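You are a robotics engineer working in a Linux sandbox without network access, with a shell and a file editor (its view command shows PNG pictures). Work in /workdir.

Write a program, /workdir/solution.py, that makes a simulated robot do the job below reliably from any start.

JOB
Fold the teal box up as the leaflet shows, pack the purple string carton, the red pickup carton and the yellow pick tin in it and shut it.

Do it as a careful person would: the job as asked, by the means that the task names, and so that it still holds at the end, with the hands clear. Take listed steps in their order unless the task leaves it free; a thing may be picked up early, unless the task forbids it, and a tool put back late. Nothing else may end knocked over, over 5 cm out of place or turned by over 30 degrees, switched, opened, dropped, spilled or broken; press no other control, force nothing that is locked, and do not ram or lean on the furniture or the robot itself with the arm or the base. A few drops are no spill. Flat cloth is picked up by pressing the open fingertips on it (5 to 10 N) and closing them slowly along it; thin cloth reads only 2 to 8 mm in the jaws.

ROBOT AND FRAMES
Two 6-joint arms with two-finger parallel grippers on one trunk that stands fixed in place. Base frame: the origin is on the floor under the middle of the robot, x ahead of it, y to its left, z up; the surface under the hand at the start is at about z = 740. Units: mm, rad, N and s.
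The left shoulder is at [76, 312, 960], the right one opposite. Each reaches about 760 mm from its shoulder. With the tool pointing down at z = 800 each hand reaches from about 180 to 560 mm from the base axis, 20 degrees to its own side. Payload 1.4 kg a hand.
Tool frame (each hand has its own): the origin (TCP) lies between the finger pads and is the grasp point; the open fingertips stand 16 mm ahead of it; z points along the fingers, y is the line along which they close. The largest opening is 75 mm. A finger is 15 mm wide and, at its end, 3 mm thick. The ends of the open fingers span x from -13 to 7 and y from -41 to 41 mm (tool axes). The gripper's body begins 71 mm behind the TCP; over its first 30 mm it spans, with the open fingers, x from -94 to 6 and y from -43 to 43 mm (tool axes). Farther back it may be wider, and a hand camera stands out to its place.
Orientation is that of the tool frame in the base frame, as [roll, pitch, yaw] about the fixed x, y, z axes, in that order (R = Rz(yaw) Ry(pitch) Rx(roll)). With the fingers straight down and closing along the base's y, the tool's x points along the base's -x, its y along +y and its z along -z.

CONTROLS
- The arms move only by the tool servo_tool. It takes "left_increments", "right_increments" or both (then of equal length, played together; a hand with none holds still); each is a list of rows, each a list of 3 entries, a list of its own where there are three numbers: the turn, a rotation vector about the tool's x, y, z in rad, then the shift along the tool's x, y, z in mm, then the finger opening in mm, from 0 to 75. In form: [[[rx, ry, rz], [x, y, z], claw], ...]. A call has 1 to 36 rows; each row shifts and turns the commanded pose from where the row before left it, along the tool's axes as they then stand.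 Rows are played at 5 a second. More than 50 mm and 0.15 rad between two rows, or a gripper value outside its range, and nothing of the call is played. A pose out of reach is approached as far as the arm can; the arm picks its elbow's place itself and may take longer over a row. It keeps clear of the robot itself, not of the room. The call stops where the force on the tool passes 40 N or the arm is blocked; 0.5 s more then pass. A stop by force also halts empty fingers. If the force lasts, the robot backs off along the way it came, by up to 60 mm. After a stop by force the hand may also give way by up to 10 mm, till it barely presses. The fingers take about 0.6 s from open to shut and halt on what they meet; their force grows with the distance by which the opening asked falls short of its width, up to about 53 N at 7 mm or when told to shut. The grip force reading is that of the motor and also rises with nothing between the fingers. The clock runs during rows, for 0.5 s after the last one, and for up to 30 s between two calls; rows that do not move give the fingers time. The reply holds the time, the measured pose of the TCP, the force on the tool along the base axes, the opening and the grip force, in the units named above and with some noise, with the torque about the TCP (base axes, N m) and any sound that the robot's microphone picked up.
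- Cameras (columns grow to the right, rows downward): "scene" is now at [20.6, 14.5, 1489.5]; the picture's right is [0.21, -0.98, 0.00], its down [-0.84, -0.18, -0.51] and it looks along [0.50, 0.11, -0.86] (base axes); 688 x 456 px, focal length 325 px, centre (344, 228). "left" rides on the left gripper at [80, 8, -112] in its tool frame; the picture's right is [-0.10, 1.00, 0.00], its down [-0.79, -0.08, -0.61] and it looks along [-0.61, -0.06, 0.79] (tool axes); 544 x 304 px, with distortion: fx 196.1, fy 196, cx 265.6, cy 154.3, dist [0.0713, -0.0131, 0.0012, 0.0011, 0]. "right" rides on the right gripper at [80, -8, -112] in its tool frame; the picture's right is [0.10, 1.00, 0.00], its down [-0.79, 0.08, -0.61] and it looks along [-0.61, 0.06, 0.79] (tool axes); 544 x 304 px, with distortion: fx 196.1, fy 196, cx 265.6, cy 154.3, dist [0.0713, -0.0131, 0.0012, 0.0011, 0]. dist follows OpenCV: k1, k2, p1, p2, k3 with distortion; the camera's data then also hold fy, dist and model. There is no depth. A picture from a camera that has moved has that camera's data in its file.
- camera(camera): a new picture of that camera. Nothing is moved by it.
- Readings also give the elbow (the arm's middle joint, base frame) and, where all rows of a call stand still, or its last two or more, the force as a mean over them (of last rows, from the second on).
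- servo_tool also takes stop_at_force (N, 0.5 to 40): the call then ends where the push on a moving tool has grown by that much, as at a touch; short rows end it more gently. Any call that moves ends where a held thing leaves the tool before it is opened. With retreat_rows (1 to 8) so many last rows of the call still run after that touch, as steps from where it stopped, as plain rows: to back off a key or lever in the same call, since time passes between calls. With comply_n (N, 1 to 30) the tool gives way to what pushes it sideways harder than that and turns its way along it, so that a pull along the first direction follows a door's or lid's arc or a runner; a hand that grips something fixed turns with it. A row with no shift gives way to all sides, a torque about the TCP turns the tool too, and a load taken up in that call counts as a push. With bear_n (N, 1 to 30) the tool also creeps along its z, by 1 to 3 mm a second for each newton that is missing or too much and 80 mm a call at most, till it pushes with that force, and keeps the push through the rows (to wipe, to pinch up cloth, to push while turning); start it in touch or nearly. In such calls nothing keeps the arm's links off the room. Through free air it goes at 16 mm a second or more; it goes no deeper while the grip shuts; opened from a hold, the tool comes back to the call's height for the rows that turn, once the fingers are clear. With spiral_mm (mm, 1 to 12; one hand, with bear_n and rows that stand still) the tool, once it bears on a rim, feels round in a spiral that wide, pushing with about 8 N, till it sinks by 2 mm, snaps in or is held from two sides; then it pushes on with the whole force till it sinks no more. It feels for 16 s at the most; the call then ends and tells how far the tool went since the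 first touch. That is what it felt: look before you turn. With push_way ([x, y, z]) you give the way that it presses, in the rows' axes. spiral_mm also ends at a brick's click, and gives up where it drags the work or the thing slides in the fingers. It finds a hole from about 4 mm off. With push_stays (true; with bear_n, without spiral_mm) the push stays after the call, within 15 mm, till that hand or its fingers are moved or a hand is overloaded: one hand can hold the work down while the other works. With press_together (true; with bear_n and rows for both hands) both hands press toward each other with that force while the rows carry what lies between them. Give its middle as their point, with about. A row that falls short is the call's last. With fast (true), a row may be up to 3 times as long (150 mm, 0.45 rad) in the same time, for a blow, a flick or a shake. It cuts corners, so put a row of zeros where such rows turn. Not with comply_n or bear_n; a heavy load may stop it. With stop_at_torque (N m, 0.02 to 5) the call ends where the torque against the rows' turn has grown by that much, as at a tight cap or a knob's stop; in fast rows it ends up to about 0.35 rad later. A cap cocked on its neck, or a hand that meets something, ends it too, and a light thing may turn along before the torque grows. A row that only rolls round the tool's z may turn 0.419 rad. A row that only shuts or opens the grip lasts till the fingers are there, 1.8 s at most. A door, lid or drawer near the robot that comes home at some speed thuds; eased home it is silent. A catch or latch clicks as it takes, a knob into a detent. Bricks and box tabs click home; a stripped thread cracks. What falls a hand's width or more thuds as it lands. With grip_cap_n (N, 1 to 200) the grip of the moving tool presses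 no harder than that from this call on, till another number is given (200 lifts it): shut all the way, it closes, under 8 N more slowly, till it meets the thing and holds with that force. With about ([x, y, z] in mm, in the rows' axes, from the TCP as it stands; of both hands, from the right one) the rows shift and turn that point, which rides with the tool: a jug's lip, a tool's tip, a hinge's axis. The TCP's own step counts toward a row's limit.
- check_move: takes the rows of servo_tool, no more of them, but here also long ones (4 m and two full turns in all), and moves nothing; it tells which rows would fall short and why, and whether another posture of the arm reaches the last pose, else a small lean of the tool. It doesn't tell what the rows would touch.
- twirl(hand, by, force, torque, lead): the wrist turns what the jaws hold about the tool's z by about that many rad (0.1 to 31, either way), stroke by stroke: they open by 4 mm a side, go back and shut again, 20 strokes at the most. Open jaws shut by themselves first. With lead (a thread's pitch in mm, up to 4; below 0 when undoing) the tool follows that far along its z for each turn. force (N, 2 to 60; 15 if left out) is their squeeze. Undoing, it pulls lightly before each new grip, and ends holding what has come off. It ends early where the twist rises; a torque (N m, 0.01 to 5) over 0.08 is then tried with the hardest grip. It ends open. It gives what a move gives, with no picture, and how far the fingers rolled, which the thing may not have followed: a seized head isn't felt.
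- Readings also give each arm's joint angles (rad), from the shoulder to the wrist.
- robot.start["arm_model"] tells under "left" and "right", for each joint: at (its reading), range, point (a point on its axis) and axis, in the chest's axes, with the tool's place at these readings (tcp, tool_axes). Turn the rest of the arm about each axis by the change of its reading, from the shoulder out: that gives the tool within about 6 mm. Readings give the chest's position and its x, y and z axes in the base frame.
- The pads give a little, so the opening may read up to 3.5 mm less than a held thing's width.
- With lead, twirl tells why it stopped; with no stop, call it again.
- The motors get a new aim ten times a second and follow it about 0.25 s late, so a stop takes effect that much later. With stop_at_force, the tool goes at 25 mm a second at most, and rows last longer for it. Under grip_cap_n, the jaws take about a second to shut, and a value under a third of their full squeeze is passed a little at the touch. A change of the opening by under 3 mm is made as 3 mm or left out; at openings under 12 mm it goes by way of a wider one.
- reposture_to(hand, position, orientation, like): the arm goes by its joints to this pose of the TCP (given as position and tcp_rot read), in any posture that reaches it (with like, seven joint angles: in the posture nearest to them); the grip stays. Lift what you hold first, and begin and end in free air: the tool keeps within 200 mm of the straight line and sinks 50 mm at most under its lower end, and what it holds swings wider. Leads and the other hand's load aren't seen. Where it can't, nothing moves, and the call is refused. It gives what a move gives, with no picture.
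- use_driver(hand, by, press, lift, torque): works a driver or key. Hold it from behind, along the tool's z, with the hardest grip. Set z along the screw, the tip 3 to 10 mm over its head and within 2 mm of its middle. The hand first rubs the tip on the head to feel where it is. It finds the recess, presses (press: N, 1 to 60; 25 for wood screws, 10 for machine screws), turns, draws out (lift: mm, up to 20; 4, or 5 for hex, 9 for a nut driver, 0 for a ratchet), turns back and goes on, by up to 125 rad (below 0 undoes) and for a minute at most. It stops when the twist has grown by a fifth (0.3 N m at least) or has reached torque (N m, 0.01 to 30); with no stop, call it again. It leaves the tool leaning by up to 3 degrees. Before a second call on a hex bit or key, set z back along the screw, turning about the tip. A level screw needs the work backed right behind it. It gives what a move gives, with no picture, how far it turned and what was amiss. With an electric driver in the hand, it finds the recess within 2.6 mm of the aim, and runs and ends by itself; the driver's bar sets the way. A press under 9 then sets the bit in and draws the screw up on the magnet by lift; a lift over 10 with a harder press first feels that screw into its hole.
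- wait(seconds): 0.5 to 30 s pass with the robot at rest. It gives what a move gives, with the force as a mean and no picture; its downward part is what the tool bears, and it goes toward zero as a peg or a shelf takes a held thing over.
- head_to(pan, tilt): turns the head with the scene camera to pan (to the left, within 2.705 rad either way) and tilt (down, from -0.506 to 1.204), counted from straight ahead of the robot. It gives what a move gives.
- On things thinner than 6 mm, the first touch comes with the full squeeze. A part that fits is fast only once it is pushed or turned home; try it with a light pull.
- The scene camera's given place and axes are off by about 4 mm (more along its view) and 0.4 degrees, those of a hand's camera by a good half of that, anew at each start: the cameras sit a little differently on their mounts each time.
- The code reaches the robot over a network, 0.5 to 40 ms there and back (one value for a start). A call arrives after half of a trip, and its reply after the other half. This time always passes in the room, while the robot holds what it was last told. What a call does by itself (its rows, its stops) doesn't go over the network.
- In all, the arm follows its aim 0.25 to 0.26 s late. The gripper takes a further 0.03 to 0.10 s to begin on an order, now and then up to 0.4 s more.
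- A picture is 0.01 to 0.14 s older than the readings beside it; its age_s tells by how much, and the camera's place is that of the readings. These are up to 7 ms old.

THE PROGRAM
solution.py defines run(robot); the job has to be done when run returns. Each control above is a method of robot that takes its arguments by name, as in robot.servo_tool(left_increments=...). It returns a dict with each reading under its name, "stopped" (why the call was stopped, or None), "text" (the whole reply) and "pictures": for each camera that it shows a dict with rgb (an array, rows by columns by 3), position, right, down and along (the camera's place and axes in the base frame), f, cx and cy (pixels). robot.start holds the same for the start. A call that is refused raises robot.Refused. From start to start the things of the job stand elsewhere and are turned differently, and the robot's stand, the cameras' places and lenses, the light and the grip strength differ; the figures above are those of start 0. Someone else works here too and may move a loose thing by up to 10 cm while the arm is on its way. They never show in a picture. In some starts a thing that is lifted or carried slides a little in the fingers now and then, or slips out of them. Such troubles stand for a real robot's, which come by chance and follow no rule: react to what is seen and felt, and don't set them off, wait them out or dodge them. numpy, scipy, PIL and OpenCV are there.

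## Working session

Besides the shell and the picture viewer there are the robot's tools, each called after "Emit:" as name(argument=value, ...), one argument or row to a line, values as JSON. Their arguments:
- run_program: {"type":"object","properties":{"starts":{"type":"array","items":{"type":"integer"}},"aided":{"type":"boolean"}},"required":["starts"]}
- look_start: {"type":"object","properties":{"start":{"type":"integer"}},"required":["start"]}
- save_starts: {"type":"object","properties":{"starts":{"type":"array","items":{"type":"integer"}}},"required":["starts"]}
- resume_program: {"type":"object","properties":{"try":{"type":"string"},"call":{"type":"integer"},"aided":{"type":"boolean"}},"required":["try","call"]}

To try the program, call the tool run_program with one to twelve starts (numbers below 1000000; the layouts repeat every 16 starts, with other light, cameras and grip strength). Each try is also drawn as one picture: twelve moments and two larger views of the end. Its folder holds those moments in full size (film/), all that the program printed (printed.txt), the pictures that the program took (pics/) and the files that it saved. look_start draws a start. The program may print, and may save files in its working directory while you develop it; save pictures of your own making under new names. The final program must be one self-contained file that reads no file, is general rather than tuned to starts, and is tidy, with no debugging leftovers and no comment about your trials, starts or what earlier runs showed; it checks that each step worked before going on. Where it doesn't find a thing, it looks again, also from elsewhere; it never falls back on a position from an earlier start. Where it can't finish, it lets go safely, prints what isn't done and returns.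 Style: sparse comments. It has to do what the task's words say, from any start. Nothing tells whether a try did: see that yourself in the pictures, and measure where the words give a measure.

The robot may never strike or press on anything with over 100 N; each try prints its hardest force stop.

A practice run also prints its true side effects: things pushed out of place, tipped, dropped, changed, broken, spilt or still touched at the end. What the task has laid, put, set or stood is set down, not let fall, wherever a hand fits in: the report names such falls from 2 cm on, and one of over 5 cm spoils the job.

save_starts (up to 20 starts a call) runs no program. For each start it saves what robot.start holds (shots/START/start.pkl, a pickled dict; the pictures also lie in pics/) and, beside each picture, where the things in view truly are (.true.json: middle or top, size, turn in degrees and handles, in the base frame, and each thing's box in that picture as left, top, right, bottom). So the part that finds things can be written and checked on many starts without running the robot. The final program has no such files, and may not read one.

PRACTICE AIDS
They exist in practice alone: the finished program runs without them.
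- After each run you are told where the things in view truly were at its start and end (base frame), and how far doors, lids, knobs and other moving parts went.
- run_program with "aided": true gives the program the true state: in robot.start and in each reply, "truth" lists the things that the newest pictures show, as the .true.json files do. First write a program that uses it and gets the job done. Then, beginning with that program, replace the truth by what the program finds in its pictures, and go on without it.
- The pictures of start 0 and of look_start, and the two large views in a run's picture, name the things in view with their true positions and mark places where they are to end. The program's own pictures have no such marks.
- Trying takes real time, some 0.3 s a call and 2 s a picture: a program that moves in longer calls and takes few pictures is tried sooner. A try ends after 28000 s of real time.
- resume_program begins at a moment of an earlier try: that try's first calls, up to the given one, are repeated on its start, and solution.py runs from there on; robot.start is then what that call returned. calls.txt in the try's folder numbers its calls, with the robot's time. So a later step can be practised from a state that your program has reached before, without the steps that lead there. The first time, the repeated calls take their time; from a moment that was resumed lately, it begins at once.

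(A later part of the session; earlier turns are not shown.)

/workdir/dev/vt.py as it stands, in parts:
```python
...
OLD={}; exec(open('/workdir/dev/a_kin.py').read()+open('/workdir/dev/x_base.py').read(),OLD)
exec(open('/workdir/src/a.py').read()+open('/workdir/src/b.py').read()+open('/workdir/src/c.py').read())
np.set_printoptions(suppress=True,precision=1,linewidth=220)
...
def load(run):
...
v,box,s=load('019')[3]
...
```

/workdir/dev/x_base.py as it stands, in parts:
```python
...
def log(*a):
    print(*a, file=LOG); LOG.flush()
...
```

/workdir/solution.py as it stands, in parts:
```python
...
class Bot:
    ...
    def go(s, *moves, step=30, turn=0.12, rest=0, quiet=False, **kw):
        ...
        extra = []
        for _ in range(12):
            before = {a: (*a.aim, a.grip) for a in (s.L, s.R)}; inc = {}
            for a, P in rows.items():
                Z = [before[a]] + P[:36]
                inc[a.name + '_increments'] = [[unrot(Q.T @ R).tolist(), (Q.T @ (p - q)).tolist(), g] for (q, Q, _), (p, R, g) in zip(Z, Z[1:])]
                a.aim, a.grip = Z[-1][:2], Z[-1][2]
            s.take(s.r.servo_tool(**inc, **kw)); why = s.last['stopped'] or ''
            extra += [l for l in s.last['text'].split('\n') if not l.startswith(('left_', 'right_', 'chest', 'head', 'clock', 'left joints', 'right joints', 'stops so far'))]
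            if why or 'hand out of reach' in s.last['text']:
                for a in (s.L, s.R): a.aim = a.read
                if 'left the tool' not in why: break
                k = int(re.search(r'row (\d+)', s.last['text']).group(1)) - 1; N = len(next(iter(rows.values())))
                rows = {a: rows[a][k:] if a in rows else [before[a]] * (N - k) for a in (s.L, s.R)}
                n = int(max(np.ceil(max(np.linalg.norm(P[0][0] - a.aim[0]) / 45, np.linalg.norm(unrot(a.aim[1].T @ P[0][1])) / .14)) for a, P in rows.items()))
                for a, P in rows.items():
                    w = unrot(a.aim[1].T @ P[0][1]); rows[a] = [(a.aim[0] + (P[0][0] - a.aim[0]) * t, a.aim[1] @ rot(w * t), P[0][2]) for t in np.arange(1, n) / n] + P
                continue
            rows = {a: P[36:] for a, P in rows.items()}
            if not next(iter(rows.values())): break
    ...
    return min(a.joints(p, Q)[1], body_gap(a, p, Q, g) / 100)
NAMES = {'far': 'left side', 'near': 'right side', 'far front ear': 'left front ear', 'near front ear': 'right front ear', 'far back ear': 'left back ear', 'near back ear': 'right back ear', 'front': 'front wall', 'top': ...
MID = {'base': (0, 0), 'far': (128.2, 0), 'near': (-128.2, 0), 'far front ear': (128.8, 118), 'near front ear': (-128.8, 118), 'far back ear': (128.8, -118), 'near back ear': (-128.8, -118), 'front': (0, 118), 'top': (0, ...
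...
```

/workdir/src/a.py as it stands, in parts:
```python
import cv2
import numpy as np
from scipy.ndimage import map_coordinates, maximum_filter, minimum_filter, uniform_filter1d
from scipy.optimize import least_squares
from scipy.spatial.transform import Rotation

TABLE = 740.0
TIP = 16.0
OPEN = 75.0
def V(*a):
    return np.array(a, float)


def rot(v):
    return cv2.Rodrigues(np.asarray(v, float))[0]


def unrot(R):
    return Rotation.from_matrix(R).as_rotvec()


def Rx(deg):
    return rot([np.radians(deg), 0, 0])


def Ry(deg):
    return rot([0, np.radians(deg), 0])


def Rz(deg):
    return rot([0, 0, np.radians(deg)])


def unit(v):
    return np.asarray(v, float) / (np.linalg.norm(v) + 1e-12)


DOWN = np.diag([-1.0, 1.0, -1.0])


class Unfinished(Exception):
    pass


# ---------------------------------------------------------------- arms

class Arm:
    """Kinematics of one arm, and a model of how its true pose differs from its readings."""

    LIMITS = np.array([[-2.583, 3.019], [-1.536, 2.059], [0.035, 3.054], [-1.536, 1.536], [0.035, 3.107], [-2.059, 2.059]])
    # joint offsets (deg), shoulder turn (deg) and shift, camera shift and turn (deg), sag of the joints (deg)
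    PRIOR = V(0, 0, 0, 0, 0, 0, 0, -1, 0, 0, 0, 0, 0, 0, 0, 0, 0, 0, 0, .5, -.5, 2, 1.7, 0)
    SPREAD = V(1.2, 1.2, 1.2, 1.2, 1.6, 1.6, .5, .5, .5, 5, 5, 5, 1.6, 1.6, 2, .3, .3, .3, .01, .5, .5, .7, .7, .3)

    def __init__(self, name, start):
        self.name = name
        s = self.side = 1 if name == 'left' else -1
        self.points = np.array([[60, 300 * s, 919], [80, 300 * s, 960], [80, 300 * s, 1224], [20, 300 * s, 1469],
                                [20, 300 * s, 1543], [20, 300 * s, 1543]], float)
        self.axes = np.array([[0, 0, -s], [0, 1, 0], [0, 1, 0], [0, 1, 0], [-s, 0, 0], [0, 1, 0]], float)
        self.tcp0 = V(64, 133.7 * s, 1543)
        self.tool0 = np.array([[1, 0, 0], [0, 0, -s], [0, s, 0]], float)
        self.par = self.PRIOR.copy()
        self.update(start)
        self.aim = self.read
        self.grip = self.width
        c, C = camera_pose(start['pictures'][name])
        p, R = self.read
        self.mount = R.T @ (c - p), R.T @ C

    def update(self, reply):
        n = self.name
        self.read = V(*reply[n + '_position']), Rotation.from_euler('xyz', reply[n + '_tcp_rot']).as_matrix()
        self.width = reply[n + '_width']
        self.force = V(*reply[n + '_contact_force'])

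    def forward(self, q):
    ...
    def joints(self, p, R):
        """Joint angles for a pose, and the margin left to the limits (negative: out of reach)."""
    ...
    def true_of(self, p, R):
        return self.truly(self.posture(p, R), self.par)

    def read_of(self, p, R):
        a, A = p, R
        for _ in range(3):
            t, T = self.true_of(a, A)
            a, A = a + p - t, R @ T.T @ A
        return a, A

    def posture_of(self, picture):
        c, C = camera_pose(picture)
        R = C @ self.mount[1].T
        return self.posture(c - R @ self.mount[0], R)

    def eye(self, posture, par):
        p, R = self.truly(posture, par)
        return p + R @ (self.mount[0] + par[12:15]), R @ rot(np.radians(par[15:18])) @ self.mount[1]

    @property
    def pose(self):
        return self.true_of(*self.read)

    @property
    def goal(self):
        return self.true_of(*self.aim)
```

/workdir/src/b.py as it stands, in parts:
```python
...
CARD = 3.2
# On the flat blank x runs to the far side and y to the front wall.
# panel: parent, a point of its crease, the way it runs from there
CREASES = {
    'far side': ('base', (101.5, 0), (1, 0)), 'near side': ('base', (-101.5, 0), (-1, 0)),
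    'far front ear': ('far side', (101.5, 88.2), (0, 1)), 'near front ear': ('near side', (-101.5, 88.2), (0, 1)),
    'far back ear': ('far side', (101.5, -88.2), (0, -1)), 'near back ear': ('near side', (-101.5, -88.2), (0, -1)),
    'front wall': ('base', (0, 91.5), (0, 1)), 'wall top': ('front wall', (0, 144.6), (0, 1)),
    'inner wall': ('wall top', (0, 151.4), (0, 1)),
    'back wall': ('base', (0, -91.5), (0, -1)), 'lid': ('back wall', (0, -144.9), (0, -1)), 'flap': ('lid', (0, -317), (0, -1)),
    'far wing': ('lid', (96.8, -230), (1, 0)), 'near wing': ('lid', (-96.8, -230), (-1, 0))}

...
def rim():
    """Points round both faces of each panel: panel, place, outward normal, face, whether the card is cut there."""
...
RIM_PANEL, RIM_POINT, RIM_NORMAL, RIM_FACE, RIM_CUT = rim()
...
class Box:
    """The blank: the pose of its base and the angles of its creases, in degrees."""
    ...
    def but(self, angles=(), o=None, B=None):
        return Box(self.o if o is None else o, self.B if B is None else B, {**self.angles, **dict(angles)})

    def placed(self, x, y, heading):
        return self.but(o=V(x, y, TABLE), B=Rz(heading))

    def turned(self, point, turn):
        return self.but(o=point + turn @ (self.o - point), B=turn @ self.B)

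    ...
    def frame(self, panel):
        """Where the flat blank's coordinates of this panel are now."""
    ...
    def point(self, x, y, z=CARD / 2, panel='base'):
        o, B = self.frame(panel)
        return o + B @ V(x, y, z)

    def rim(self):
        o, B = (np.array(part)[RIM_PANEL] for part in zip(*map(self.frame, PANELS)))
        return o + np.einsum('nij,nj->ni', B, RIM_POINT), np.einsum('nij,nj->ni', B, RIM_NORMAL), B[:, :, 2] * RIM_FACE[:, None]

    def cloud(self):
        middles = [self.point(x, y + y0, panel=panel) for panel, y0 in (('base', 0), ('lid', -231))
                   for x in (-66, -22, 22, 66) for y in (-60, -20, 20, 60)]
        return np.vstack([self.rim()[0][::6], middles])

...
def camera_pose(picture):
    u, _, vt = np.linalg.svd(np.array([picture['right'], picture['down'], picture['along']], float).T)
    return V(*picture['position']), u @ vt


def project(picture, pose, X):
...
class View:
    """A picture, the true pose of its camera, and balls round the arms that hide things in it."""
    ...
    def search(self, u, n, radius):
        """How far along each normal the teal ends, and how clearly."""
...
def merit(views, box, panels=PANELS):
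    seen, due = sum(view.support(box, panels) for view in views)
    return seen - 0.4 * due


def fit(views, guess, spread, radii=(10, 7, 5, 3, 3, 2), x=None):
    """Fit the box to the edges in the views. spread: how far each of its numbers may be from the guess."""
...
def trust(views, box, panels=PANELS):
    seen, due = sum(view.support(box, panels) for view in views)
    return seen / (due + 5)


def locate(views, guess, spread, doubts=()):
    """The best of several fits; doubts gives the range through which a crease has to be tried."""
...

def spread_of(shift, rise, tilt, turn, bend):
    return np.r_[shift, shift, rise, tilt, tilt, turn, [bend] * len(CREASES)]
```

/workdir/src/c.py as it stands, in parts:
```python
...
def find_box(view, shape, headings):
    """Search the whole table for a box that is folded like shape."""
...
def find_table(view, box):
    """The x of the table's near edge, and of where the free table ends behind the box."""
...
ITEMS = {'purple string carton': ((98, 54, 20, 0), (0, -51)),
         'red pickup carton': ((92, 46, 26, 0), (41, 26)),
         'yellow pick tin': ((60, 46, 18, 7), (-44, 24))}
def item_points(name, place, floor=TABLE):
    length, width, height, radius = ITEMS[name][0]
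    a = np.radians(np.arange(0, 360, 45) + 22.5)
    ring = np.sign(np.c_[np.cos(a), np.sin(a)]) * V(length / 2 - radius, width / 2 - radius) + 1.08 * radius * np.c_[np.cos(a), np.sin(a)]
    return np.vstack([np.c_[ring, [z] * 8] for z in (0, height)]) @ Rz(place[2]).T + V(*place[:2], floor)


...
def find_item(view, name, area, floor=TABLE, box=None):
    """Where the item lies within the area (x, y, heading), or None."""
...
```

```bash
cd /workdir; python3 - <<'E'
s=open('src/a.py').read()
s=s.replace("import cv2\n","import re\n\nimport cv2\n")
s=s.replace('''class Unfinished(Exception):
    pass


# ---------------------------------------------------------------- arms
''','''class Setback(Exception):
    """A step went otherwise than planned."""


# ---------------------------------------------------------------- poses: (TCP, rotation, opening of the jaws)

def tip(p, Q, opening=0, finger=0):
    """The pose that has p between its fingertips, or at the tip of one finger."""
    return p - Q @ V(0, finger * opening / 2, TIP), Q, opening


def tip_of(pose, finger=0):
    return pose[0] + pose[1] @ V(0, finger * pose[2] / 2, TIP)


def altered(pose, up=0, back=0, opening=None):
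    p, Q, w = pose
    return p + V(0, 0, up) - back * Q[:, 2], Q, w if opening is None else opening


def blend(a, b, t):
    return a[0] + (b[0] - a[0]) * t, a[1] @ rot(unrot(a[1].T @ b[1]) * t), a[2] + (b[2] - a[2]) * t


def shares(n):
    return np.arange(1, n + 1) / n


def gap(balls, others):
    """The least distance between two sets of balls (x, y, z, radius)."""
    return (cdist(balls[:, :3], others[:, :3]) - balls[:, 3:] - others[:, 3]).min(initial=1000)


def dots(points, radius=0):
    return np.c_[points, np.full(len(points), radius)]


def trunk_gap(balls):
    x, y, z = balls[:, 0], abs(balls[:, 1]), balls[:, 2]
    beam = np.c_[x - 166, y - 437, np.maximum(758 - z, z - 867)]
    beam = np.linalg.norm(np.maximum(beam, 0), axis=1) + np.minimum(beam.max(1), 0)
    shoulder = np.sqrt((x - 60) ** 2 + (y - 300) ** 2 + (z - np.clip(z, 800, 978)) ** 2) - 60
    return (np.minimum(beam, shoulder) - balls[:, 3]).min()


# ---------------------------------------------------------------- arms
''')
s=s.replace("from scipy.spatial.transform","from scipy.spatial.distance import cdist\nfrom scipy.spatial.transform")
s=s.replace('''1.6, 1.6, .5, .5, .5, 5, 5, 5, 1.6, 1.6, 2, .3, .3, .3, .01, .5, .5, .7, .7, .3)
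''','''1.6, 1.6, .5, .5, .7, 7, 7, 5, 1.6, 1.6, 2, .3, .3, .3, .01, .5, .5, .7, .7, .3)
    STIFFNESS = V(80, 80, 80, 22, 12, 12) * 1000
''')
s=s.replace('''        self.par = self.PRIOR.copy()
''','''        self.par, self.sights = self.PRIOR.copy(), []
''')
s=s.replace('''        self.force = V(*reply[n + '_contact_force'])
''','')
s=s.replace('''    def read_of(self, p, R):
        a, A = p, R
        for _ in range(3):''','''    def read_of(self, p, R, rounds=3):
        a, A = p, R
        for _ in range(rounds):''')
i=s.index("    @property\n    def pose")
s=s[:i]+'''    def learn(self, sights):
        """Fit the model to sights: (posture, measured pose of the hand's camera, weight matrix)."""
        def misfit(x):
            eyes = [self.eye(sight[0], self.PRIOR + x * self.SPREAD) for sight in sights]
            return np.concatenate([W @ np.r_[e - c, np.degrees(unrot(E @ C.T))] for (e, E), (_, (c, C), W) in zip(eyes, sights)] + [x])
        self.sights = sights
        self.par = self.PRIOR + self.SPREAD * least_squares(misfit, (self.par - self.PRIOR) / self.SPREAD, loss='soft_l1', f_scale=2, ftol=1e-4).x

    @property
    def pose(self):
        return *self.true_of(*self.read), self.width

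    @property
    def goal(self):
        return *self.true_of(*self.aim), self.grip

    def pushing(self, pose, force, finger=0):
        """The aim at which the soft arm comes to rest at this pose while it pushes with this force."""
        q = self.joints(*pose[:2])[0]
        p0, R0, points, axes = self.forward(q)
        p1, R1 = self.forward(q + np.cross(axes, tip_of(pose, finger) - points) @ force / self.STIFFNESS)[:2]
        return pose[0] + p1 - p0, R1 @ R0.T @ pose[1], pose[2]

    def body(self, q, opening):
        """Balls round the hand and forearm, the wrist last; and how far the arm is from the trunk."""
        p, R, points, _ = self.forward(q)
        h = opening / 2
        jaw = [(-70, 22, -85, 26), (-18, 22, -85, 26), (-12, h + 10, -40, 18), (-50, h + 12, -50, 16), (-3, h + 4, -12, 11), (0, h, 9, 7)]
        hand = np.array([(-44, 0, -125, 30), (80, 8 * self.side, -112, 24), (30, 0, -112, 20)] + jaw + [(x, -y, z, r) for x, y, z, r in jaw], float)
        hand[:, :3] = p + hand[:, :3] @ R.T
        balls = np.vstack([hand, dots(np.linspace(points[2], points[3], 5), 40), dots(points[4:5], 40)])
        return balls, trunk_gap(np.vstack([hand, (*points[3], 23), (*points[4], 37)]) - V(0, 0, 0, 1) * TRUNK_SLACK)

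    def shadow(self):
        """Balls round all of the arm that can hide things from a camera."""
        q = self.joints(*self.pose[:2])[0]
        _, shoulder, elbow, bend, wrist, _ = self.forward(q)[2]
        return np.vstack([self.body(q, self.width)[0] + V(0, 0, 0, 3), dots(np.linspace(shoulder, elbow, 6), 52),
                          dots(np.linspace(elbow, bend, 8), np.linspace(62, 42, 8)), dots(np.linspace(bend, 1.6 * wrist - 0.6 * bend, 4), 42)])
'''
s=s.replace('''        return balls, trunk_gap(np.vstack([hand, (*points[3], 23), (*points[4], 37)]) - V(0, 0, 0, 1) * TRUNK_SLACK)
''','''        core = np.array([(-44, 0, -125, 16), (80, 8 * self.side, -112, 26), (-44, 25, -80, 26), (-44, -25, -80, 26), (0, h, 5, 0), (0, -h, 5, 0)], float)
        core[:, :3] = p + core[:, :3] @ R.T
        return balls, trunk_gap(np.vstack([core, (*points[3], 23), (*points[4], 37)]))
''')
s=s.replace('''def unit(v):
    return np.asarray(v, float) / (np.linalg.norm(v) + 1e-12)


''','''def sin(deg):
    return np.sin(np.radians(deg))


def cos(deg):
    return np.cos(np.radians(deg))


''')
s=s.replace("    return cv2.Rodrigues(np.asarray(v, float))[0]","    return cv2.Rodrigues(np.array(v, float))[0]")
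open('src/a.py','w').write(s)
s=open('src/b.py').read()
s=s.replace('''    @property
    def place(self):''','''    def level(self):
        return self.placed(*self.place)

    def slid(self, place, n=4):
        return [self.placed(*(self.place + (place - self.place) * t)) for t in shares(n)]

    @property
    def place(self):''')
s=s.replace("return np.vstack([self.rim()[0][::6], middles])","return dots(np.vstack([self.rim()[0][::6], middles]))")
s=s.replace("def spread_of(shift, rise, tilt, turn, bend):\n    return np.r_[shift, shift, rise, tilt, tilt, turn, [bend] * len(CREASES)]\n",'''def spread_of(shift, rise, tilt, turn, bend):
    return np.r_[shift, shift, rise, tilt, tilt, turn, [bend] * len(CREASES)]


def corrected(pose, seen, box):
    """Where a camera truly is that, from this pose, takes the box for seen."""
    Q = box.B @ seen.B.T
    return box.o + Q @ (pose[0] - seen.o), Q @ pose[1]


def sight(view, box):
    """The true pose of a hand's camera, from its view of the flat blank, and a weight matrix for it."""
    spread = spread_of(30, 15, 4, 4, 0)
    starts = np.random.default_rng(0).normal(size=(5, len(spread))) * 0.6
    seen, _, information = max((fit([view], box, spread, (30, 20, 12, 7, 4, 3, 2, 2), x) for x in [None, *starts]), key=lambda f: merit([view], f[0]))
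    if trust([view], seen) < 0.7:
        return None
    lever = np.eye(6)
    lever[:3, 3:] = np.radians(np.cross(np.eye(3), view.pose[0] - box.o)).T
    lever *= spread[:6]
    scatter = lever @ np.linalg.inv(information[:6, :6] + np.eye(6)) @ lever.T + np.diag([0.1] * 3 + [0.008] * 3)
    return corrected(view.pose, seen, box), np.linalg.cholesky(np.linalg.inv(scatter)).T
''')
open('src/b.py','w').write(s)
E
cat > /tmp/q.py <<'E'
exec(open('/workdir/dev/vt.py').read())
for run,s0 in (('014_start1',1),('006_start12',12),('010_start15',15)):
    S=pickle.load(open(f'/workdir/runs/{run}/shots.pkl','rb')); 
    print(run,len(S),[l for l in open(f'/workdir/runs/{run}/log.txt') if 'cal rms' in l][:0])
    st=pickle.load(open(f'/workdir/shots/{s0}/start.pkl','rb'))
    for name in ('right','left'):
        a=Arm(name,st); sights=[]; t0=time.time(); n=0
        for s in [s for s in S if s['cam']==name][:8]:
            T=[t for t in s['truth'] if t['name']=='teal box']
            if T: box=Box(V(*T[0]['centre'][:2],740),Rz(T[0]['yaw']-180))
            pic=s['pic']; po=a.posture_of(pic); c,C=camera_pose(pic); R_=C@a.mount[1].T; a.read=(c-R_@a.mount[0],R_); a.width=0
            v=View(pic,a.eye(po,a.par),a.shadow()); r=sight(v,box); n+=1
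            if r is None: print('miss'); continue
            d=np.r_[r[0][0]-v.pose[0],np.degrees(unrot(r[0][1]@v.pose[1].T))]
            sights.append((po,*r)); a.learn(sights)
            tipd=(r[0][0]+r[0][1]@a.mount[1].T@(V(0,0,16)-a.mount[0]))-(v.pose[0]+v.pose[1]@a.mount[1].T@(V(0,0,16)-a.mount[0]))
            print(name,d,'tip',tipd,np.sqrt(np.diag(np.linalg.inv(r[1].T@r[1]))).round(2).tolist() if n==1 else '')
        print('  %.1fs'%(time.time()-t0))
E
python3 /tmp/q.py
```

```text
014_start1 19 []
right [ 3.4 -7.8  0.2  0.4  3.   3.1] tip [-1.3 -0.5 -6.6] [2.8, 2.38, 2.33, 0.22, 0.61, 0.32]
right [ 8.1 -6.2  4.3 -0.1  1.4  0. ] tip [ 6.2 -6.3  1.6] 
right [ 1.7 -2.   0.7  0.1  0.4  0.5] tip [ 0.4 -1.1  0.3] 
right [-0.3  1.3 -1.3 -0.  -0.2  0.1] tip [-0.1  1.4 -0.8] 
right [ 0.4  1.1  0.4 -0.1  0.1 -0.3] tip [0.2 0.4 0.3] 
right [-1.5  2.1  0.5  0.  -0.1 -0.1] tip [-1.5  2.   0.5] 
right [ 0.5  0.4 -0.5 -0.  -0.1 -0.1] tip [ 0.7  0.1 -0.4] 
right [ 0.9  1.   0.6  0.2 -0.3 -0.2] tip [1.1 1.2 0.5] 
  1.7s
left [10.6  9.5 -7.1  2.3  3.7 -0. ] tip [ 4.8 13.1 -9.7] [2.13, 1.14, 1.35, 0.18, 0.31, 0.17]
left [ 0.2  0.1 -1.5 -0.4  0.1 -0.5] tip [ 0.1 -1.6 -1.6] 
left [ 0.1  0.7 -1.  -0.1 -0.2 -0.4] tip [-0.5  0.  -0.6] 
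left [-0.8  4.8 -2.2 -0.6  0.1  0.1] tip [-0.8  3.9 -0.8] 
left [-1.8  0.9 -0.5  0.2 -0.2 -0.2] tip [-1.5  1.1 -0.4] 
left [ 0.8 -1.7  0.4  0.1  0.6 -0.3] tip [-0.9 -1.5  0.4] 
left [ 2.3  2.1 -0.2 -0.2  0.2 -0.4] tip [1.3 2.2 0.3] 
left [ 0.1  2.1  0.3 -0.1 -0.  -0.2] tip [-0.3  2.1  0.5] 
  1.7s
006_start12 28 []
right [ 0.4  1.8 -6.1  2.7  1.3 -1.9] tip [-0.6  1.  -8. ] [2.45, 2.8, 2.17, 0.26, 0.48, 0.37]
right [ 1.5 -4.8  0.9 -0.2  0.2  0.1] tip [ 1.3 -4.9  0.6] 
right [-0.3 -1.3  0.5  0.1  0.4  0.5] tip [-1.5 -0.6  0.1] 
right [-0.2  2.4  0.1 -0.2  0.  -0.2] tip [-0.1  1.8 -0. ] 
right [ 0.5  0.8  0.8 -0.   0.1 -0.3] tip [0.3 0.2 0.6] 
right [-0.1  1.2 -0.1 -0.1 -0.1 -0.3] tip [-0.1  0.5  0.1] 
right [-0.9  0.2  1.1  0.   0.1  0. ] tip [-0.9  0.3  0.9] 
right [ 0.5  1.2 -0.3 -0.1 -0.1 -0.1] tip [ 0.7  1.  -0.3] 
  1.7s
left [ 5.1  0.8  0.4  1.6 -1.7 -1.9] tip [ 4.   4.3 -3.6] [2.47, 2.21, 1.56, 0.21, 0.38, 0.19]
left [ 2.  -0.9  1.3 -0.2  0.5 -0.6] tip [ 0.6 -2.3  0.6] 
left [-1.1 -3.2  0.1  0.1  0.2 -0. ] tip [-1.3 -3.1 -0.5] 
left [-0.8 -1.8  0.1  0.3  0.2  0. ] tip [-0.9 -1.5 -0.7] 
left [ 0.7  1.8  0.9 -0.2  0.  -0.3] tip [0.2 1.8 1.4] 
left [-0.1  0.2 -0.4  0.2 -0.1 -0.1] tip [-0.1  0.4 -0.4] 
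left [-0.5 -1.2 -0.3  0.1  0.2 -0.2] tip [-1.2 -1.  -0.4] 
left [ 1.2  0.6  0.5 -0.1  0.3 -0.3] tip [0.1 0.7 0.9] 
  1.7s
010_start15 28 []
right [-2.5  7.9 -4.   0.1 -1.8 -2.3] tip [0.2 2.7 0.3] [2.77, 2.94, 2.82, 0.28, 0.61, 0.36]
right [-0.8 -2.3 -1.1  0.3 -0.2  0. ] tip [-0.4 -1.8 -1.1] 
right [ 0.6  0.1 -4.  -0.   0.2  0.8] tip [-0.4  1.1 -4.2] 
right [-1.4  3.7  1.2 -0.2 -0.  -0.1] tip [-1.3  3.2  1.2] 
right [ 1.2  0.4  1.3 -0.   0.2 -0.2] tip [0.8 0.  0.9] 
right [ 0.9  0.1  1.4  0.2  0.2 -0.1] tip [0.5 0.2 0.9] 
right [ 2.1  1.3  0.5 -0.1  0.1 -0.3] tip [1.8 0.6 0.3] 
right [ 3.3  5.  -1.3 -0.3  0.2 -0.3] tip [ 2.5  4.2 -1.2] 
  1.7s
left [ 3.9  8.7 -5.2  2.9  1.4 -0.6] tip [ 2.4 10.4 -8.2] [0.95, 2.25, 2.93, 0.2, 0.44, 0.32]
left [-1.  -5.2  2.4  0.4  1.3 -0.1] tip [-2.6 -4.8 -0.4] 
left [ 1.7  1.9  0.9  0.2  0.2 -0.1] tip [1.2 2.2 0.6] 
left [ 0.1  0.4 -1.   0.2 -0.   0. ] tip [ 0.2  0.8 -1.1] 
left [ 2.3  3.1 -0.  -0.1  0.2  0. ] tip [2.  3.1 0. ] 
left [-0.3 -3.1  0.5  0.2  0.4 -0.2] tip [-1.3 -2.6  0.3] 
left [-0.2 -0.3 -0.2 -0.1 -0.1 -0.3] tip [-0.6 -0.7  0.1] 
left [ 0.8  1.4 -0.1 -0.  -0.   0.2] tip [ 0.8  1.7 -0.1] 
  1.7s
```

```bash
cd /workdir; sed -i 's/np.linalg.inv(information\[:6, :6\] + np.eye(6))/np.linalg.inv(4 * information[:6, :6] + np.eye(6))/' src/b.py
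cat > src/d.py <<'E'


# ---------------------------------------------------------------- moving
# A move is {arm: poses}, played together; a plan is a list of moves; an option is (cost, plan).

ROOMY = 0.2


class Rig:
    """The two arms, the cameras and what is known of the table."""

    def __init__(self, robot):
        self.robot = robot
        self.arms = self.left, self.right = Arm('left', robot.start), Arm('right', robot.start)
        self.box, self.doubts = None, {}
        self.items, self.packed = {}, {}
        self.near, self.far = 0, 1000
        self.scene_error = np.zeros(3), np.eye(3)
        self.clicks = 0

    def take(self, reply):
        for arm in self.arms:
            arm.update(reply)
        self.clicks += sum(line.count('click') for line in reply['text'].split('\n') if line.startswith('heard'))
        return reply

    def wait(self, seconds):
        self.take(self.robot.wait(seconds=seconds))

    def go(self, move, rest=1, step=30, **options):
        """Play a move, given in true poses."""
        rows, last = {arm: [] for arm in move}, {arm: arm.goal for arm in move}
        for station in self.stations([move]):
            n = max(row_count(last[arm], station[arm], step, 0.13) for arm in move)
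            for arm in move:
                for p, R, opening in (blend(last[arm], station[arm], t) for t in shares(n)):
                    rows[arm].append((*arm.read_of(p, R), opening))
                    if arm.joints(*rows[arm][-1][:2])[1] < -0.02:
                        raise Setback(f'a pose is out of reach of the {arm.name} arm')
            last = station
        rows = {arm: path + path[-1:] * rest for arm, path in rows.items()}
        for _ in range(20):
            rows = self.play(rows, options)
            if not any(rows.values()):
                return
        raise Setback('the hands keep stopping')

    def play(self, rows, options):
        """Send as many rows as one call takes, and return those that are left."""
        before = {arm: (*arm.aim, arm.grip) for arm in self.arms}
        reply = self.take(self.robot.servo_tool(**{f'{arm.name}_increments': increments(before[arm], path[:36]) for arm, path in rows.items()}, **options))
        for arm, path in rows.items():
            *arm.aim, arm.grip = path[:36][-1]
        stopped = reply['stopped'] or ''
        if not stopped and 'hand out of reach' not in reply['text']:
            return {arm: path[36:] for arm, path in rows.items()}
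        for arm in self.arms:
            arm.aim = arm.read
        if 'left the tool' not in stopped:
            raise Setback(stopped or 'a pose was out of reach')
        # Card that gives way in the jaws stops a call too, and both arms then lose their aims.
        k, n = int(re.search(r'row (\d+)', reply['text']).group(1)), max(map(len, rows.values()))
        rows = {arm: rows.get(arm, [before[arm]] * n)[min(k, n) - 1:] for arm in self.arms}
        starts = {arm: (*arm.read, path[0][2]) for arm, path in rows.items()}
        n = max(row_count(starts[arm], path[0], 45, 0.14) for arm, path in rows.items())
        return {arm: [blend(starts[arm], path[0], t) for t in shares(n)] + path[1:] for arm, path in rows.items()}

    @staticmethod
    def stations(plan, held=()):
        now = dict(held)
        for move in plan:
            for k in range(max(map(len, move.values()))):
                now = {**now, **{arm: path[min(k, len(path) - 1)] for arm, path in move.items()}}
                yield now

    def obstacles(self):
        parts = [np.empty((0, 4))]
        for name, place in self.items.items():
            corners = item_points(name, place)[8:]
            parts.append(dots(np.vstack([corners, (corners + np.roll(corners, 2, 0)) / 2, (corners + corners.mean(0)) / 2])))
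        return np.vstack(parts)

    def wall_gap(self, balls):
        return (self.far + 0.15 * (balls[:, 2] - TABLE) - balls[:, 0] - balls[:, 3]).min()

    def room(self, plan, held=(), floor=-9.0):
        """How much leeway a plan leaves at its tightest, in rad or 100 mm; the count ends once it is below floor."""
        stations, things, bodies, room = list(self.stations(plan, held)), self.obstacles(), {}, ROOMY
        for k in np.random.default_rng(0).permutation(len(stations)):
            for arm, pose in stations[k].items():
                if id(pose) not in bodies:
                    q, margin = arm.joints(*arm.read_of(*pose[:2], rounds=1))
                    balls, trunk = arm.body(q, pose[2])
                    bodies[id(pose)] = balls
                    room = min(room, margin, trunk / 100, self.wall_gap(balls) / 100, gap(balls, things) / 100)
            if len(stations[k]) == 2:
                a, b = (bodies[id(pose)] for pose in stations[k].values())
                room = min(room, (np.linalg.norm(a[-1] - b[-1]) - 185) / 100, (gap(a, b) + 8) / 100)
            if room <= floor:
                break
        return room

    def choose(self, options, held=(), floor=-9.0):
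        """The plan with the most room for its cost, and what it is worth."""
        best = None
        for cost, plan in options:
            if ROOMY - cost > floor:
                worth = self.room(plan, held, floor + cost) - cost
                if worth > floor:
                    floor, best = worth, plan
        return floor, best

    def route(self, arm, pose, room):
        """A way through free air, by the joints, with at most one bend."""
        other = self.arms[arm is self.left]
        opening = max(arm.grip, pose[2])
        things = np.vstack([self.obstacles(), other.body(other.joints(*other.pose[:2])[0], other.grip)[0] + V(0, 0, 0, 30)]
                           + ([self.box.cloud()] if self.box else []))

        def clearance(q):
            balls, trunk = arm.body(q, opening)
            return min(gap(balls, things), (balls[:, 2] - balls[:, 3]).min() - TABLE - 20, self.wall_gap(balls), trunk + 8)
        q0, q1 = (arm.joints(*end[:2])[0] for end in (arm.goal, pose))
        c0, c1, rng = clearance(q0), clearance(q1), np.random.default_rng(0)
        vias = (q0 + q1) / 2 + rng.normal(size=(600, 6)) * rng.uniform(0.1, 0.8, (600, 1))
        vias = np.clip(vias, arm.LIMITS[:, 0] + 0.2, arm.LIMITS[:, 1] - 0.2)
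        for via in [(q0 + q1) / 2, *vias[(np.linalg.norm(vias - q0, axis=1) + np.linalg.norm(vias - q1, axis=1)).argsort()]]:
            path = np.vstack([np.linspace(a, b, int(abs(b - a).max() / 0.08) + 2)[1:] for a, b in ((q0, via), (via, q1))])
            if all(clearance(q) > min(room, c0 + 40 * abs(q - q0).max() - 3, c1 + 40 * abs(q - q1).max() - 3) for q in rng.permutation(path)):
                return [(*arm.forward(q)[:2], pose[2]) for q in path]

    def travel(self, arm, pose, rest=0):
        path = self.route(arm, pose, 25) or self.route(arm, pose, 8)
        if not path:
            raise Setback(f'the {arm.name} arm has no free way')
        self.go({arm: path}, rest, step=45)

    def park(self, arm):
        pose = V(250, 520 * arm.side, 1000), Rz(45 * arm.side) @ Ry(-25) @ DOWN, 0
        if np.linalg.norm(arm.goal[0] - pose[0]) > 30:
            self.travel(arm, pose)

    def begin(self, move, rest=1, **options):
        """Travel to where a move starts, and play it."""
        for arm, path in move.items():
            self.travel(arm, path[0])
        self.go(move, rest, **options)

    def view(self, camera):
        picture = self.robot.camera(camera=camera)['pictures'][camera]
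        if camera == 'scene':
            c, C = camera_pose(picture)
            pose = c + C @ self.scene_error[0], C @ self.scene_error[1]
        else:
            arm = self.arms[camera == 'right']
            pose = arm.eye(arm.posture_of(picture), arm.par)
        return View(picture, pose, np.vstack([arm.shadow() for arm in self.arms]))

    def expect(self, angles):
        """angles: for each crease that has been worked, its least, likeliest and greatest angle."""
        self.box = self.box.but({crease: angle for crease, (_, angle, _) in angles.items()})
        self.doubts.update({crease: (low, high) for crease, (low, _, high) in angles.items()})

    def look(self, *cameras, lifted=False):
        """Measure where the box is, and the creases in doubt."""
        views = [self.view(camera) for camera in ('scene', *cameras)]
        spread = spread_of(10, 10, 5, 4, 2.5) if lifted else spread_of(8, 0.7, 0.4, 3, 2.5)
        box = locate(views, self.box, spread, self.doubts)
        if trust(views, box) < 0.55 and not lifted:
            found = find_box(views[0], self.box, self.box.place[2] + np.arange(-60, 61, 4))
            box = max(box, locate(views, found.level(), spread, self.doubts), key=lambda b: merit(views, b))
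        if trust(views, box) < 0.42:
            raise Setback('the box cannot be made out')
        box = self.box.but({crease: box.angles[crease] for crease in self.doubts}, box.o, box.B)
        self.box = box if lifted else box.level()
        self.doubts = {}
        self.find_items(views[0])
        return views

    def find_items(self, view):
        """Update the places of the items on the table; return the names of those that are seen."""
        places = {name: find_item(view, name, (self.near - 15, self.far + 80, -450, 550)) for name in ITEMS if name not in self.packed}
        places = {name: place for name, place in places.items() if place is not None}
        self.items.update(places)
        return places


def row_count(a, b, step, turn):
    return int(max(1, np.ceil(max(np.linalg.norm(b[0] - a[0]) / step, np.linalg.norm(unrot(a[1].T @ b[1])) / turn) - 0.01)))


def increments(start, path):
    return [[unrot(Q.T @ R).tolist(), (Q.T @ (p - q)).tolist(), float(np.clip(opening, 0, OPEN))]
            for (q, Q, _), (p, R, opening) in zip([start] + path, path)]
E
cat > src/e.py <<'E'


# ---------------------------------------------------------------- poses at the box

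def on_panel(box, panel, x, y, way, hand, opening=0, aside=0):
    """Fingertips at a point of a panel, in its plane, pointing the given way; hand tells on which side the camera is."""
    Q = box.frame(panel)[1] @ Rz(way) @ np.array([[0, 0, 1], [hand, 0, 0], [0, hand, 0]])
    return tip(box.point(x, y, CARD / 2 + aside, panel), Q, opening)


def on_side(box, side, angle, r, lean, opening=0, aside=0):
    s = 1 if side == 'far side' else -1
    return on_panel(box.but({side: angle}), side, s * (101.5 + r), -20, 90 + s * (90 - lean), s, opening, aside)


def on_wall(box, x, z, opening=0, up=0):
    """Astride the folded front wall, from above."""
    return altered(tip(box.point(x, 88.2, z), box.B @ Ry(-21) @ DOWN, opening), up)


def poke(box, panel, x, y, azimuth, elevation, off=1, opening=0):
    """Shut fingertips at the outer face of a panel."""
    Q = Rz(azimuth - 90) @ Rx(90 - elevation) @ DOWN if azimuth > 0 else Rz(azimuth + 90) @ Rx(elevation - 90) @ DOWN
    return tip(box.point(x, y, -off, panel), box.B @ Q, opening)


def rolled(box, angle, x):
    return box.turned(box.point(x, 0, 0), rot(box.B[:, 1] * np.radians(angle)))


def roll_of(box):
    return -np.degrees(np.arcsin(box.B[2, 0]))


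def require(condition, otherwise):
    if not condition:
        raise Setback(otherwise)


class Job(Rig):
    def __init__(self, robot):
        super().__init__(robot)
        self.holding = None

    # ------------------------------------------------------------ getting ready

    def survey(self):
        for arm in self.arms:
            self.park(arm)
        for pan in (-0.1, -0.5, 0.3):
            self.take(self.robot.head_to(pan=pan, tilt=1.05))
            view = self.view('scene')
            box = find_box(view, Box(np.zeros(3), np.eye(3)), range(-60, 61, 4))
            if trust([view], box) > 0.6:
                break
        else:
            raise Setback('the flat box is not to be seen')
        seen = fit([view], box.level(), spread_of(6, 6, 0.5, 1, 0))[0]
        self.box = seen.level()
        c, C = camera_pose(view.picture)
        view.pose = corrected(view.pose, seen, self.box)
        self.scene_error = C.T @ (view.pose[0] - c), C.T @ view.pose[1]
        self.near, self.far = find_table(view, self.box)
        self.find_items(view)

    def calibrate(self, arm, count):
        """Learn the arm's errors from what its camera sees of the flat blank in varied postures."""
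        box, known, rng = self.box, arm.sights, np.random.default_rng(self.setbacks + len(arm.sights))
        picture, rim, tried = self.robot.start['pictures'][arm.name], box.rim()[0][RIM_CUT], 0
        for _ in range(3000):
            p = box.point(*rng.uniform((-100, -200, 80), (80, 140, 170)))
            azimuth = np.degrees(np.arctan2(p[1] - 300 * arm.side, p[0] - 60))
            pose = p, Rz(azimuth) @ Ry(rng.uniform(-40, 15)) @ Rx(rng.uniform(-30, 30)) @ Rz(rng.uniform(-100, 100)) @ DOWN, 0
            u = project(picture, (p + pose[1] @ arm.mount[0], pose[1] @ arm.mount[1]), rim)
            if ((u > 0) & (u < (544, 170))).all(1).mean() < 0.38 or self.room([{arm: [pose]}]) < ROOMY:
                continue
            self.travel(arm, pose, rest=3)
            view, tried = self.view(arm.name), tried + 1
            seen = sight(view, box)
            if seen:
                arm.learn(arm.sights + [(arm.posture_of(view.picture), *seen)])
            if len(arm.sights) == len(known) + count or tried == count + 4:
                break
        enough, sights, arm.sights = len(arm.sights) >= len(known) + count - 1, arm.sights, known
        self.park(arm)
        self.look()
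        require(enough and np.linalg.norm((self.box.place - box.place) * (1, 1, 3)) < 4, 'the blank was not seen lying still')
        arm.sights = sights

    def lay_out(self):
        """Drag the blank till its near side juts over the table's edge."""
        right = self.right

        def worth(y):
            way = self.box.slid(V(self.near + 124, y, 0))
            room = min(self.box_room(way + [way[-1].placed(self.near + 124, y - 28, 0)]), self.choose(self.hold_options(way[-1]))[0])
            return room - 0.0004 * abs(y + 140) - 0.0002 * abs(y - self.box.o[1])
        goal = V(self.near + 124, max(range(-320, -99, 15), key=worth), 0)
        for _ in range(5):
            if (abs(self.box.place - goal) < (5, 15, 3.5)).all():
                return
            way = self.box.slid(goal)
            reach, press, drag = self.choose(self.drag_options(way))[1]
            self.begin(reach)
            self.go(press, step=6)
            self.go(drag, step=12)
            for _ in range(2):
                lag = (tip_of(reach[right][-1]) - self.box.o) @ self.box.B @ way[-1].B.T + way[-1].o - tip_of(right.pose)
                p, Q, opening = right.goal
                self.go({right: [(p + lag * (1, 1, 0), Q, opening)]})
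            self.box = way[-1]
            self.go({right: [altered(right.pose, up=1)]})
            self.go({right: [altered(right.goal, up=50)]}, rest=0)
            self.park(right)
            self.look()
        raise Setback('the blank does not follow the fingers')

    def drag_options(self, way):
        right, along = self.right, way[-1].point(0, -40) - self.box.point(0, -40)
        force = V(0, 0, -8) + 2.5 * along / (np.linalg.norm(along) + 5)
        for yaw in (0, 30, -30, 60, -60):
            for lean in (5, 20):
                def pose(box, z=CARD):
                    return tip(box.point(0, -40, z), box.B @ Rz(yaw) @ Ry(-lean) @ DOWN, 70)
                yield 0.0005 * abs(yaw) + 0.002 * lean, [
                    {right: [pose(self.box, 70), pose(self.box, 12)]},
                    {right: [pose(self.box), right.pushing(pose(self.box), V(0, 0, -8))]},
                    {right: [right.pushing(pose(box), force) for box in way]}]

    # ------------------------------------------------------------ holding and moving the box

    def hold_options(self, box):
        left, right = self.arms

        def under(y, z, opening=OPEN):
            return tip(box.point(-10, y, z), box.B @ Rx(-40) @ DOWN, opening, 1)
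        for yaw in (20, 50, 80):
            for lean in (0, 10):
                press = [tip(box.point(-146, -30, z), box.B @ Rz(yaw) @ Ry(lean) @ DOWN) for z in (80, 15, -9)]
                yield 0.001 * yaw + 0.003 * lean, [
                    {right: press[:2], left: [under(230, 110)]}, {right: press[2:]},
                    {left: [under(235, 50), under(212, 18), under(178, 2)]}, {right: press[1::-1]},
                    {left: [under(178 - 25 * t, 2, OPEN * (1 - t)) for t in shares(10)]}]

    def take_hold(self):
        """Tip the blank over the table's edge, so that the left hand gets a finger under the inner wall, and pinch that."""
        left, right = self.arms
        self.lay_out()
        reach, press, enter, release, pinch = self.choose(self.hold_options(self.box))[1]
        flat = self.box
        self.begin(reach)
        self.go(press, rest=2, step=2)
        for _ in range(4):
            self.box = max((rolled(flat, -a, self.near - flat.o[0]) for a in range(0, 36, 2)), key=partial(merit, [self.view('scene')]))
            if roll_of(self.box) < -15:
                break
            self.go({right: [altered(right.goal, up=-3)]}, rest=2, step=2)
        tipped, self.box = roll_of(self.box) < -13, flat
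        require(tipped, 'the blank does not tip')
        self.go(enter, rest=2, step=8)
        self.go({right: release[right][:1]}, rest=0, step=3)
        self.go(release, rest=0)
        self.go(pinch, rest=4)
        self.box = flat.placed(*flat.point(0, -28)[:2], flat.place[2]).but({'wall top': 11, 'inner wall': 30})
        self.park(right)
        self.check_grip(left)
        self.holding = 'inner wall'
        self.look()

    def take_hold_again(self):
        """Pin the base, and pinch the inner wall where it stands bent up from the table."""
        left, right = self.arms
        self.expect({'inner wall': (0, 18, 40)})
        self.look()
        box = self.box
        pin = self.pin(box)
        self.begin({right: pin[:2]}, rest=0)
        self.go({right: pin[2:]}, step=8)
        self.begin({left: [tip(box.point(-10, y, z), box.B @ Rx(-55) @ DOWN, 40, 1) for y, z in ((235, 60), (215, 3), (180, 3))]}, step=10)
        self.go({left: [tip(box.point(-10, 173, 14), box.B @ Rx(-40) @ DOWN)]}, rest=4, step=4)
        self.go({right: pin[1::-1]}, rest=0)
        self.box = box.but({'wall top': 11, 'inner wall': 30})
        self.park(right)
        self.check_grip(left)
        self.holding = 'inner wall'
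        self.look()

    def pin(self, box):
        poses = [tip(box.point(22, -40, z), box.B @ Rx(15) @ DOWN) for z in (100, 10, CARD)]
        return poses[:2] + [self.right.pushing(poses[2], V(0, 0, -14))]

    def check_grip(self, arm, layers=1):
        require(0.9 < arm.width < 7 if layers == 1 else 6 < arm.width < 12.5, f'the {arm.name} hand has missed the card')

    def hold_blank(self):
        """The left hand's pose on the inner wall for any pose of the box, and how far to sink it to pin the box."""
        if self.holding != 'inner wall' or self.left.width < 0.9:
            self.let_go(self.left)
            self.take_hold_again()
        x, y, _ = (tip_of(self.left.pose) - self.box.o) @ self.box.B
        across = self.box.B.T @ self.left.pose[1][:, 0]
        Q = Rz(np.degrees(np.arctan2(-across[1], -across[0]))) @ Rx(-40) @ DOWN
        return lambda box, pressed=False: tip(box.point(x, y, 3 if pressed else 14), box.B @ Q)

    def hold_wall(self, arm, x, z):
        """Take the box by its front wall; return the hand's pose for any pose of the box."""
        if arm is self.right or self.holding != ('front wall', x, z) or arm.width < 6:
            if arm is self.left and self.holding:
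                self.let_go(arm)
            self.begin({arm: [on_wall(self.box, x, 78, 34), on_wall(self.box, x, z, 34)]})
            self.go({arm: [on_wall(self.box, x, z)]}, rest=3)
            self.check_grip(arm, 2)
            if arm is self.left:
                self.holding = 'front wall', x, z
        return lambda box, pressed=False: on_wall(box, x, z, up=-6 * pressed)

    def let_go(self, arm):
        if arm is self.left:
            self.holding = None
        pose = altered(arm.pose, up=1, opening=min(OPEN, arm.width + 22))
        self.go({arm: [pose]}, rest=2, grip_cap_n=200)
        ways = [[{arm: [altered(pose, up, back)]}] for up, back in ((0, 55), (30, 30), (55, 0), (20, 15))]
        self.go(self.choose((0.03 * k, way) for k, way in enumerate(ways))[1][0], rest=0)

    def box_room(self, way):
        """The leeway of a box that slides this way: from the items, the wall, the trunk and the table's edge."""
        things, end = self.obstacles(), way[-1].cloud()
        clear = min((gap(box.cloud(), things) - 4) / 100 / t for box, t in zip(way, shares(len(way))))
        return min(ROOMY, clear, self.wall_gap(end) / 100, trunk_gap(end) / 100, (end[:, 0].mean() - self.near + 5) / 300)

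    def spot(self, home, options, arm, carry):
        """The place near home where the next step has the most room, or None if the box may stay."""
        def cost(place):
            return abs(place - home) @ (0.0008, 0.0005, 0.003)
        places = [home + V(dx, dy, turn) for dx in range(-80, 81, 20) for dy in range(-150, 61, 30) for turn in range(-30, 31, 10)]
        best, choice = -9.0, None
        for price, place in [(cost(self.box.place) - 0.04, None)] + sorted(((cost(place), place) for place in places), key=lambda c: c[0]):
            if ROOMY - price <= best:
                continue
            way, floor = self.box.slid(self.box.place if place is None else place), best + price
            room = self.box_room(way)
            if room > floor:
                room = min(room, self.room([{arm: [carry(box) for box in way]}], floor=floor))
            if room > floor:
                room = min(room, self.choose(options(way[-1]), {arm: carry(way[-1])} if arm is self.left else (), floor)[0])
            if room > floor:
                best, choice = room - price, place
        return choice

    def arrange(self, home, options, carry, arm=None):
        """Slide the box to a good place for the next step, pin it there, and plan that step."""
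        arm = arm or self.left
        place = self.spot(V(*home), options, arm, carry)
        if place is not None:
            if arm is self.left:
                self.park(self.right)
            way = [self.box] + self.box.slid(place)
            self.box = way[-1]
            self.go({arm: [carry(box) for box in way] + [carry(self.box, True)]}, rest=2, step=14)
            self.look()
        elif self.holding:
            self.go({arm: [carry(self.box, True)]})
        return self.choose(options(self.box), {arm: arm.pose} if arm is self.left else ())[1]

    def bend(self, plan, seconds, angles):
        """Pinch a panel with the right hand, hold it bent beyond its angle till the crease has set, and let it back."""
        reach, pinch, fold, leave = plan
        self.begin(reach)
        self.go(pinch, rest=3)
        self.check_grip(self.right)
        self.expect(angles)
        self.go(fold, rest=2)
        self.wait(seconds)
        self.go(leave, rest=2)
        self.look('right')

    # ------------------------------------------------------------ sides and ears

    def side_options(self, side, carry, flat):
        """Roll the blank about its other edge or the table's, so that the right hand can get round this side."""
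        far = side == 'far side'
        for roll in ((-38, -44) if far else (15, 20)):
            box = rolled(flat, roll, max(self.near - flat.o[0], -142) if far else 150)
            for cost, plan in self.pinch_options(side, carry, box):
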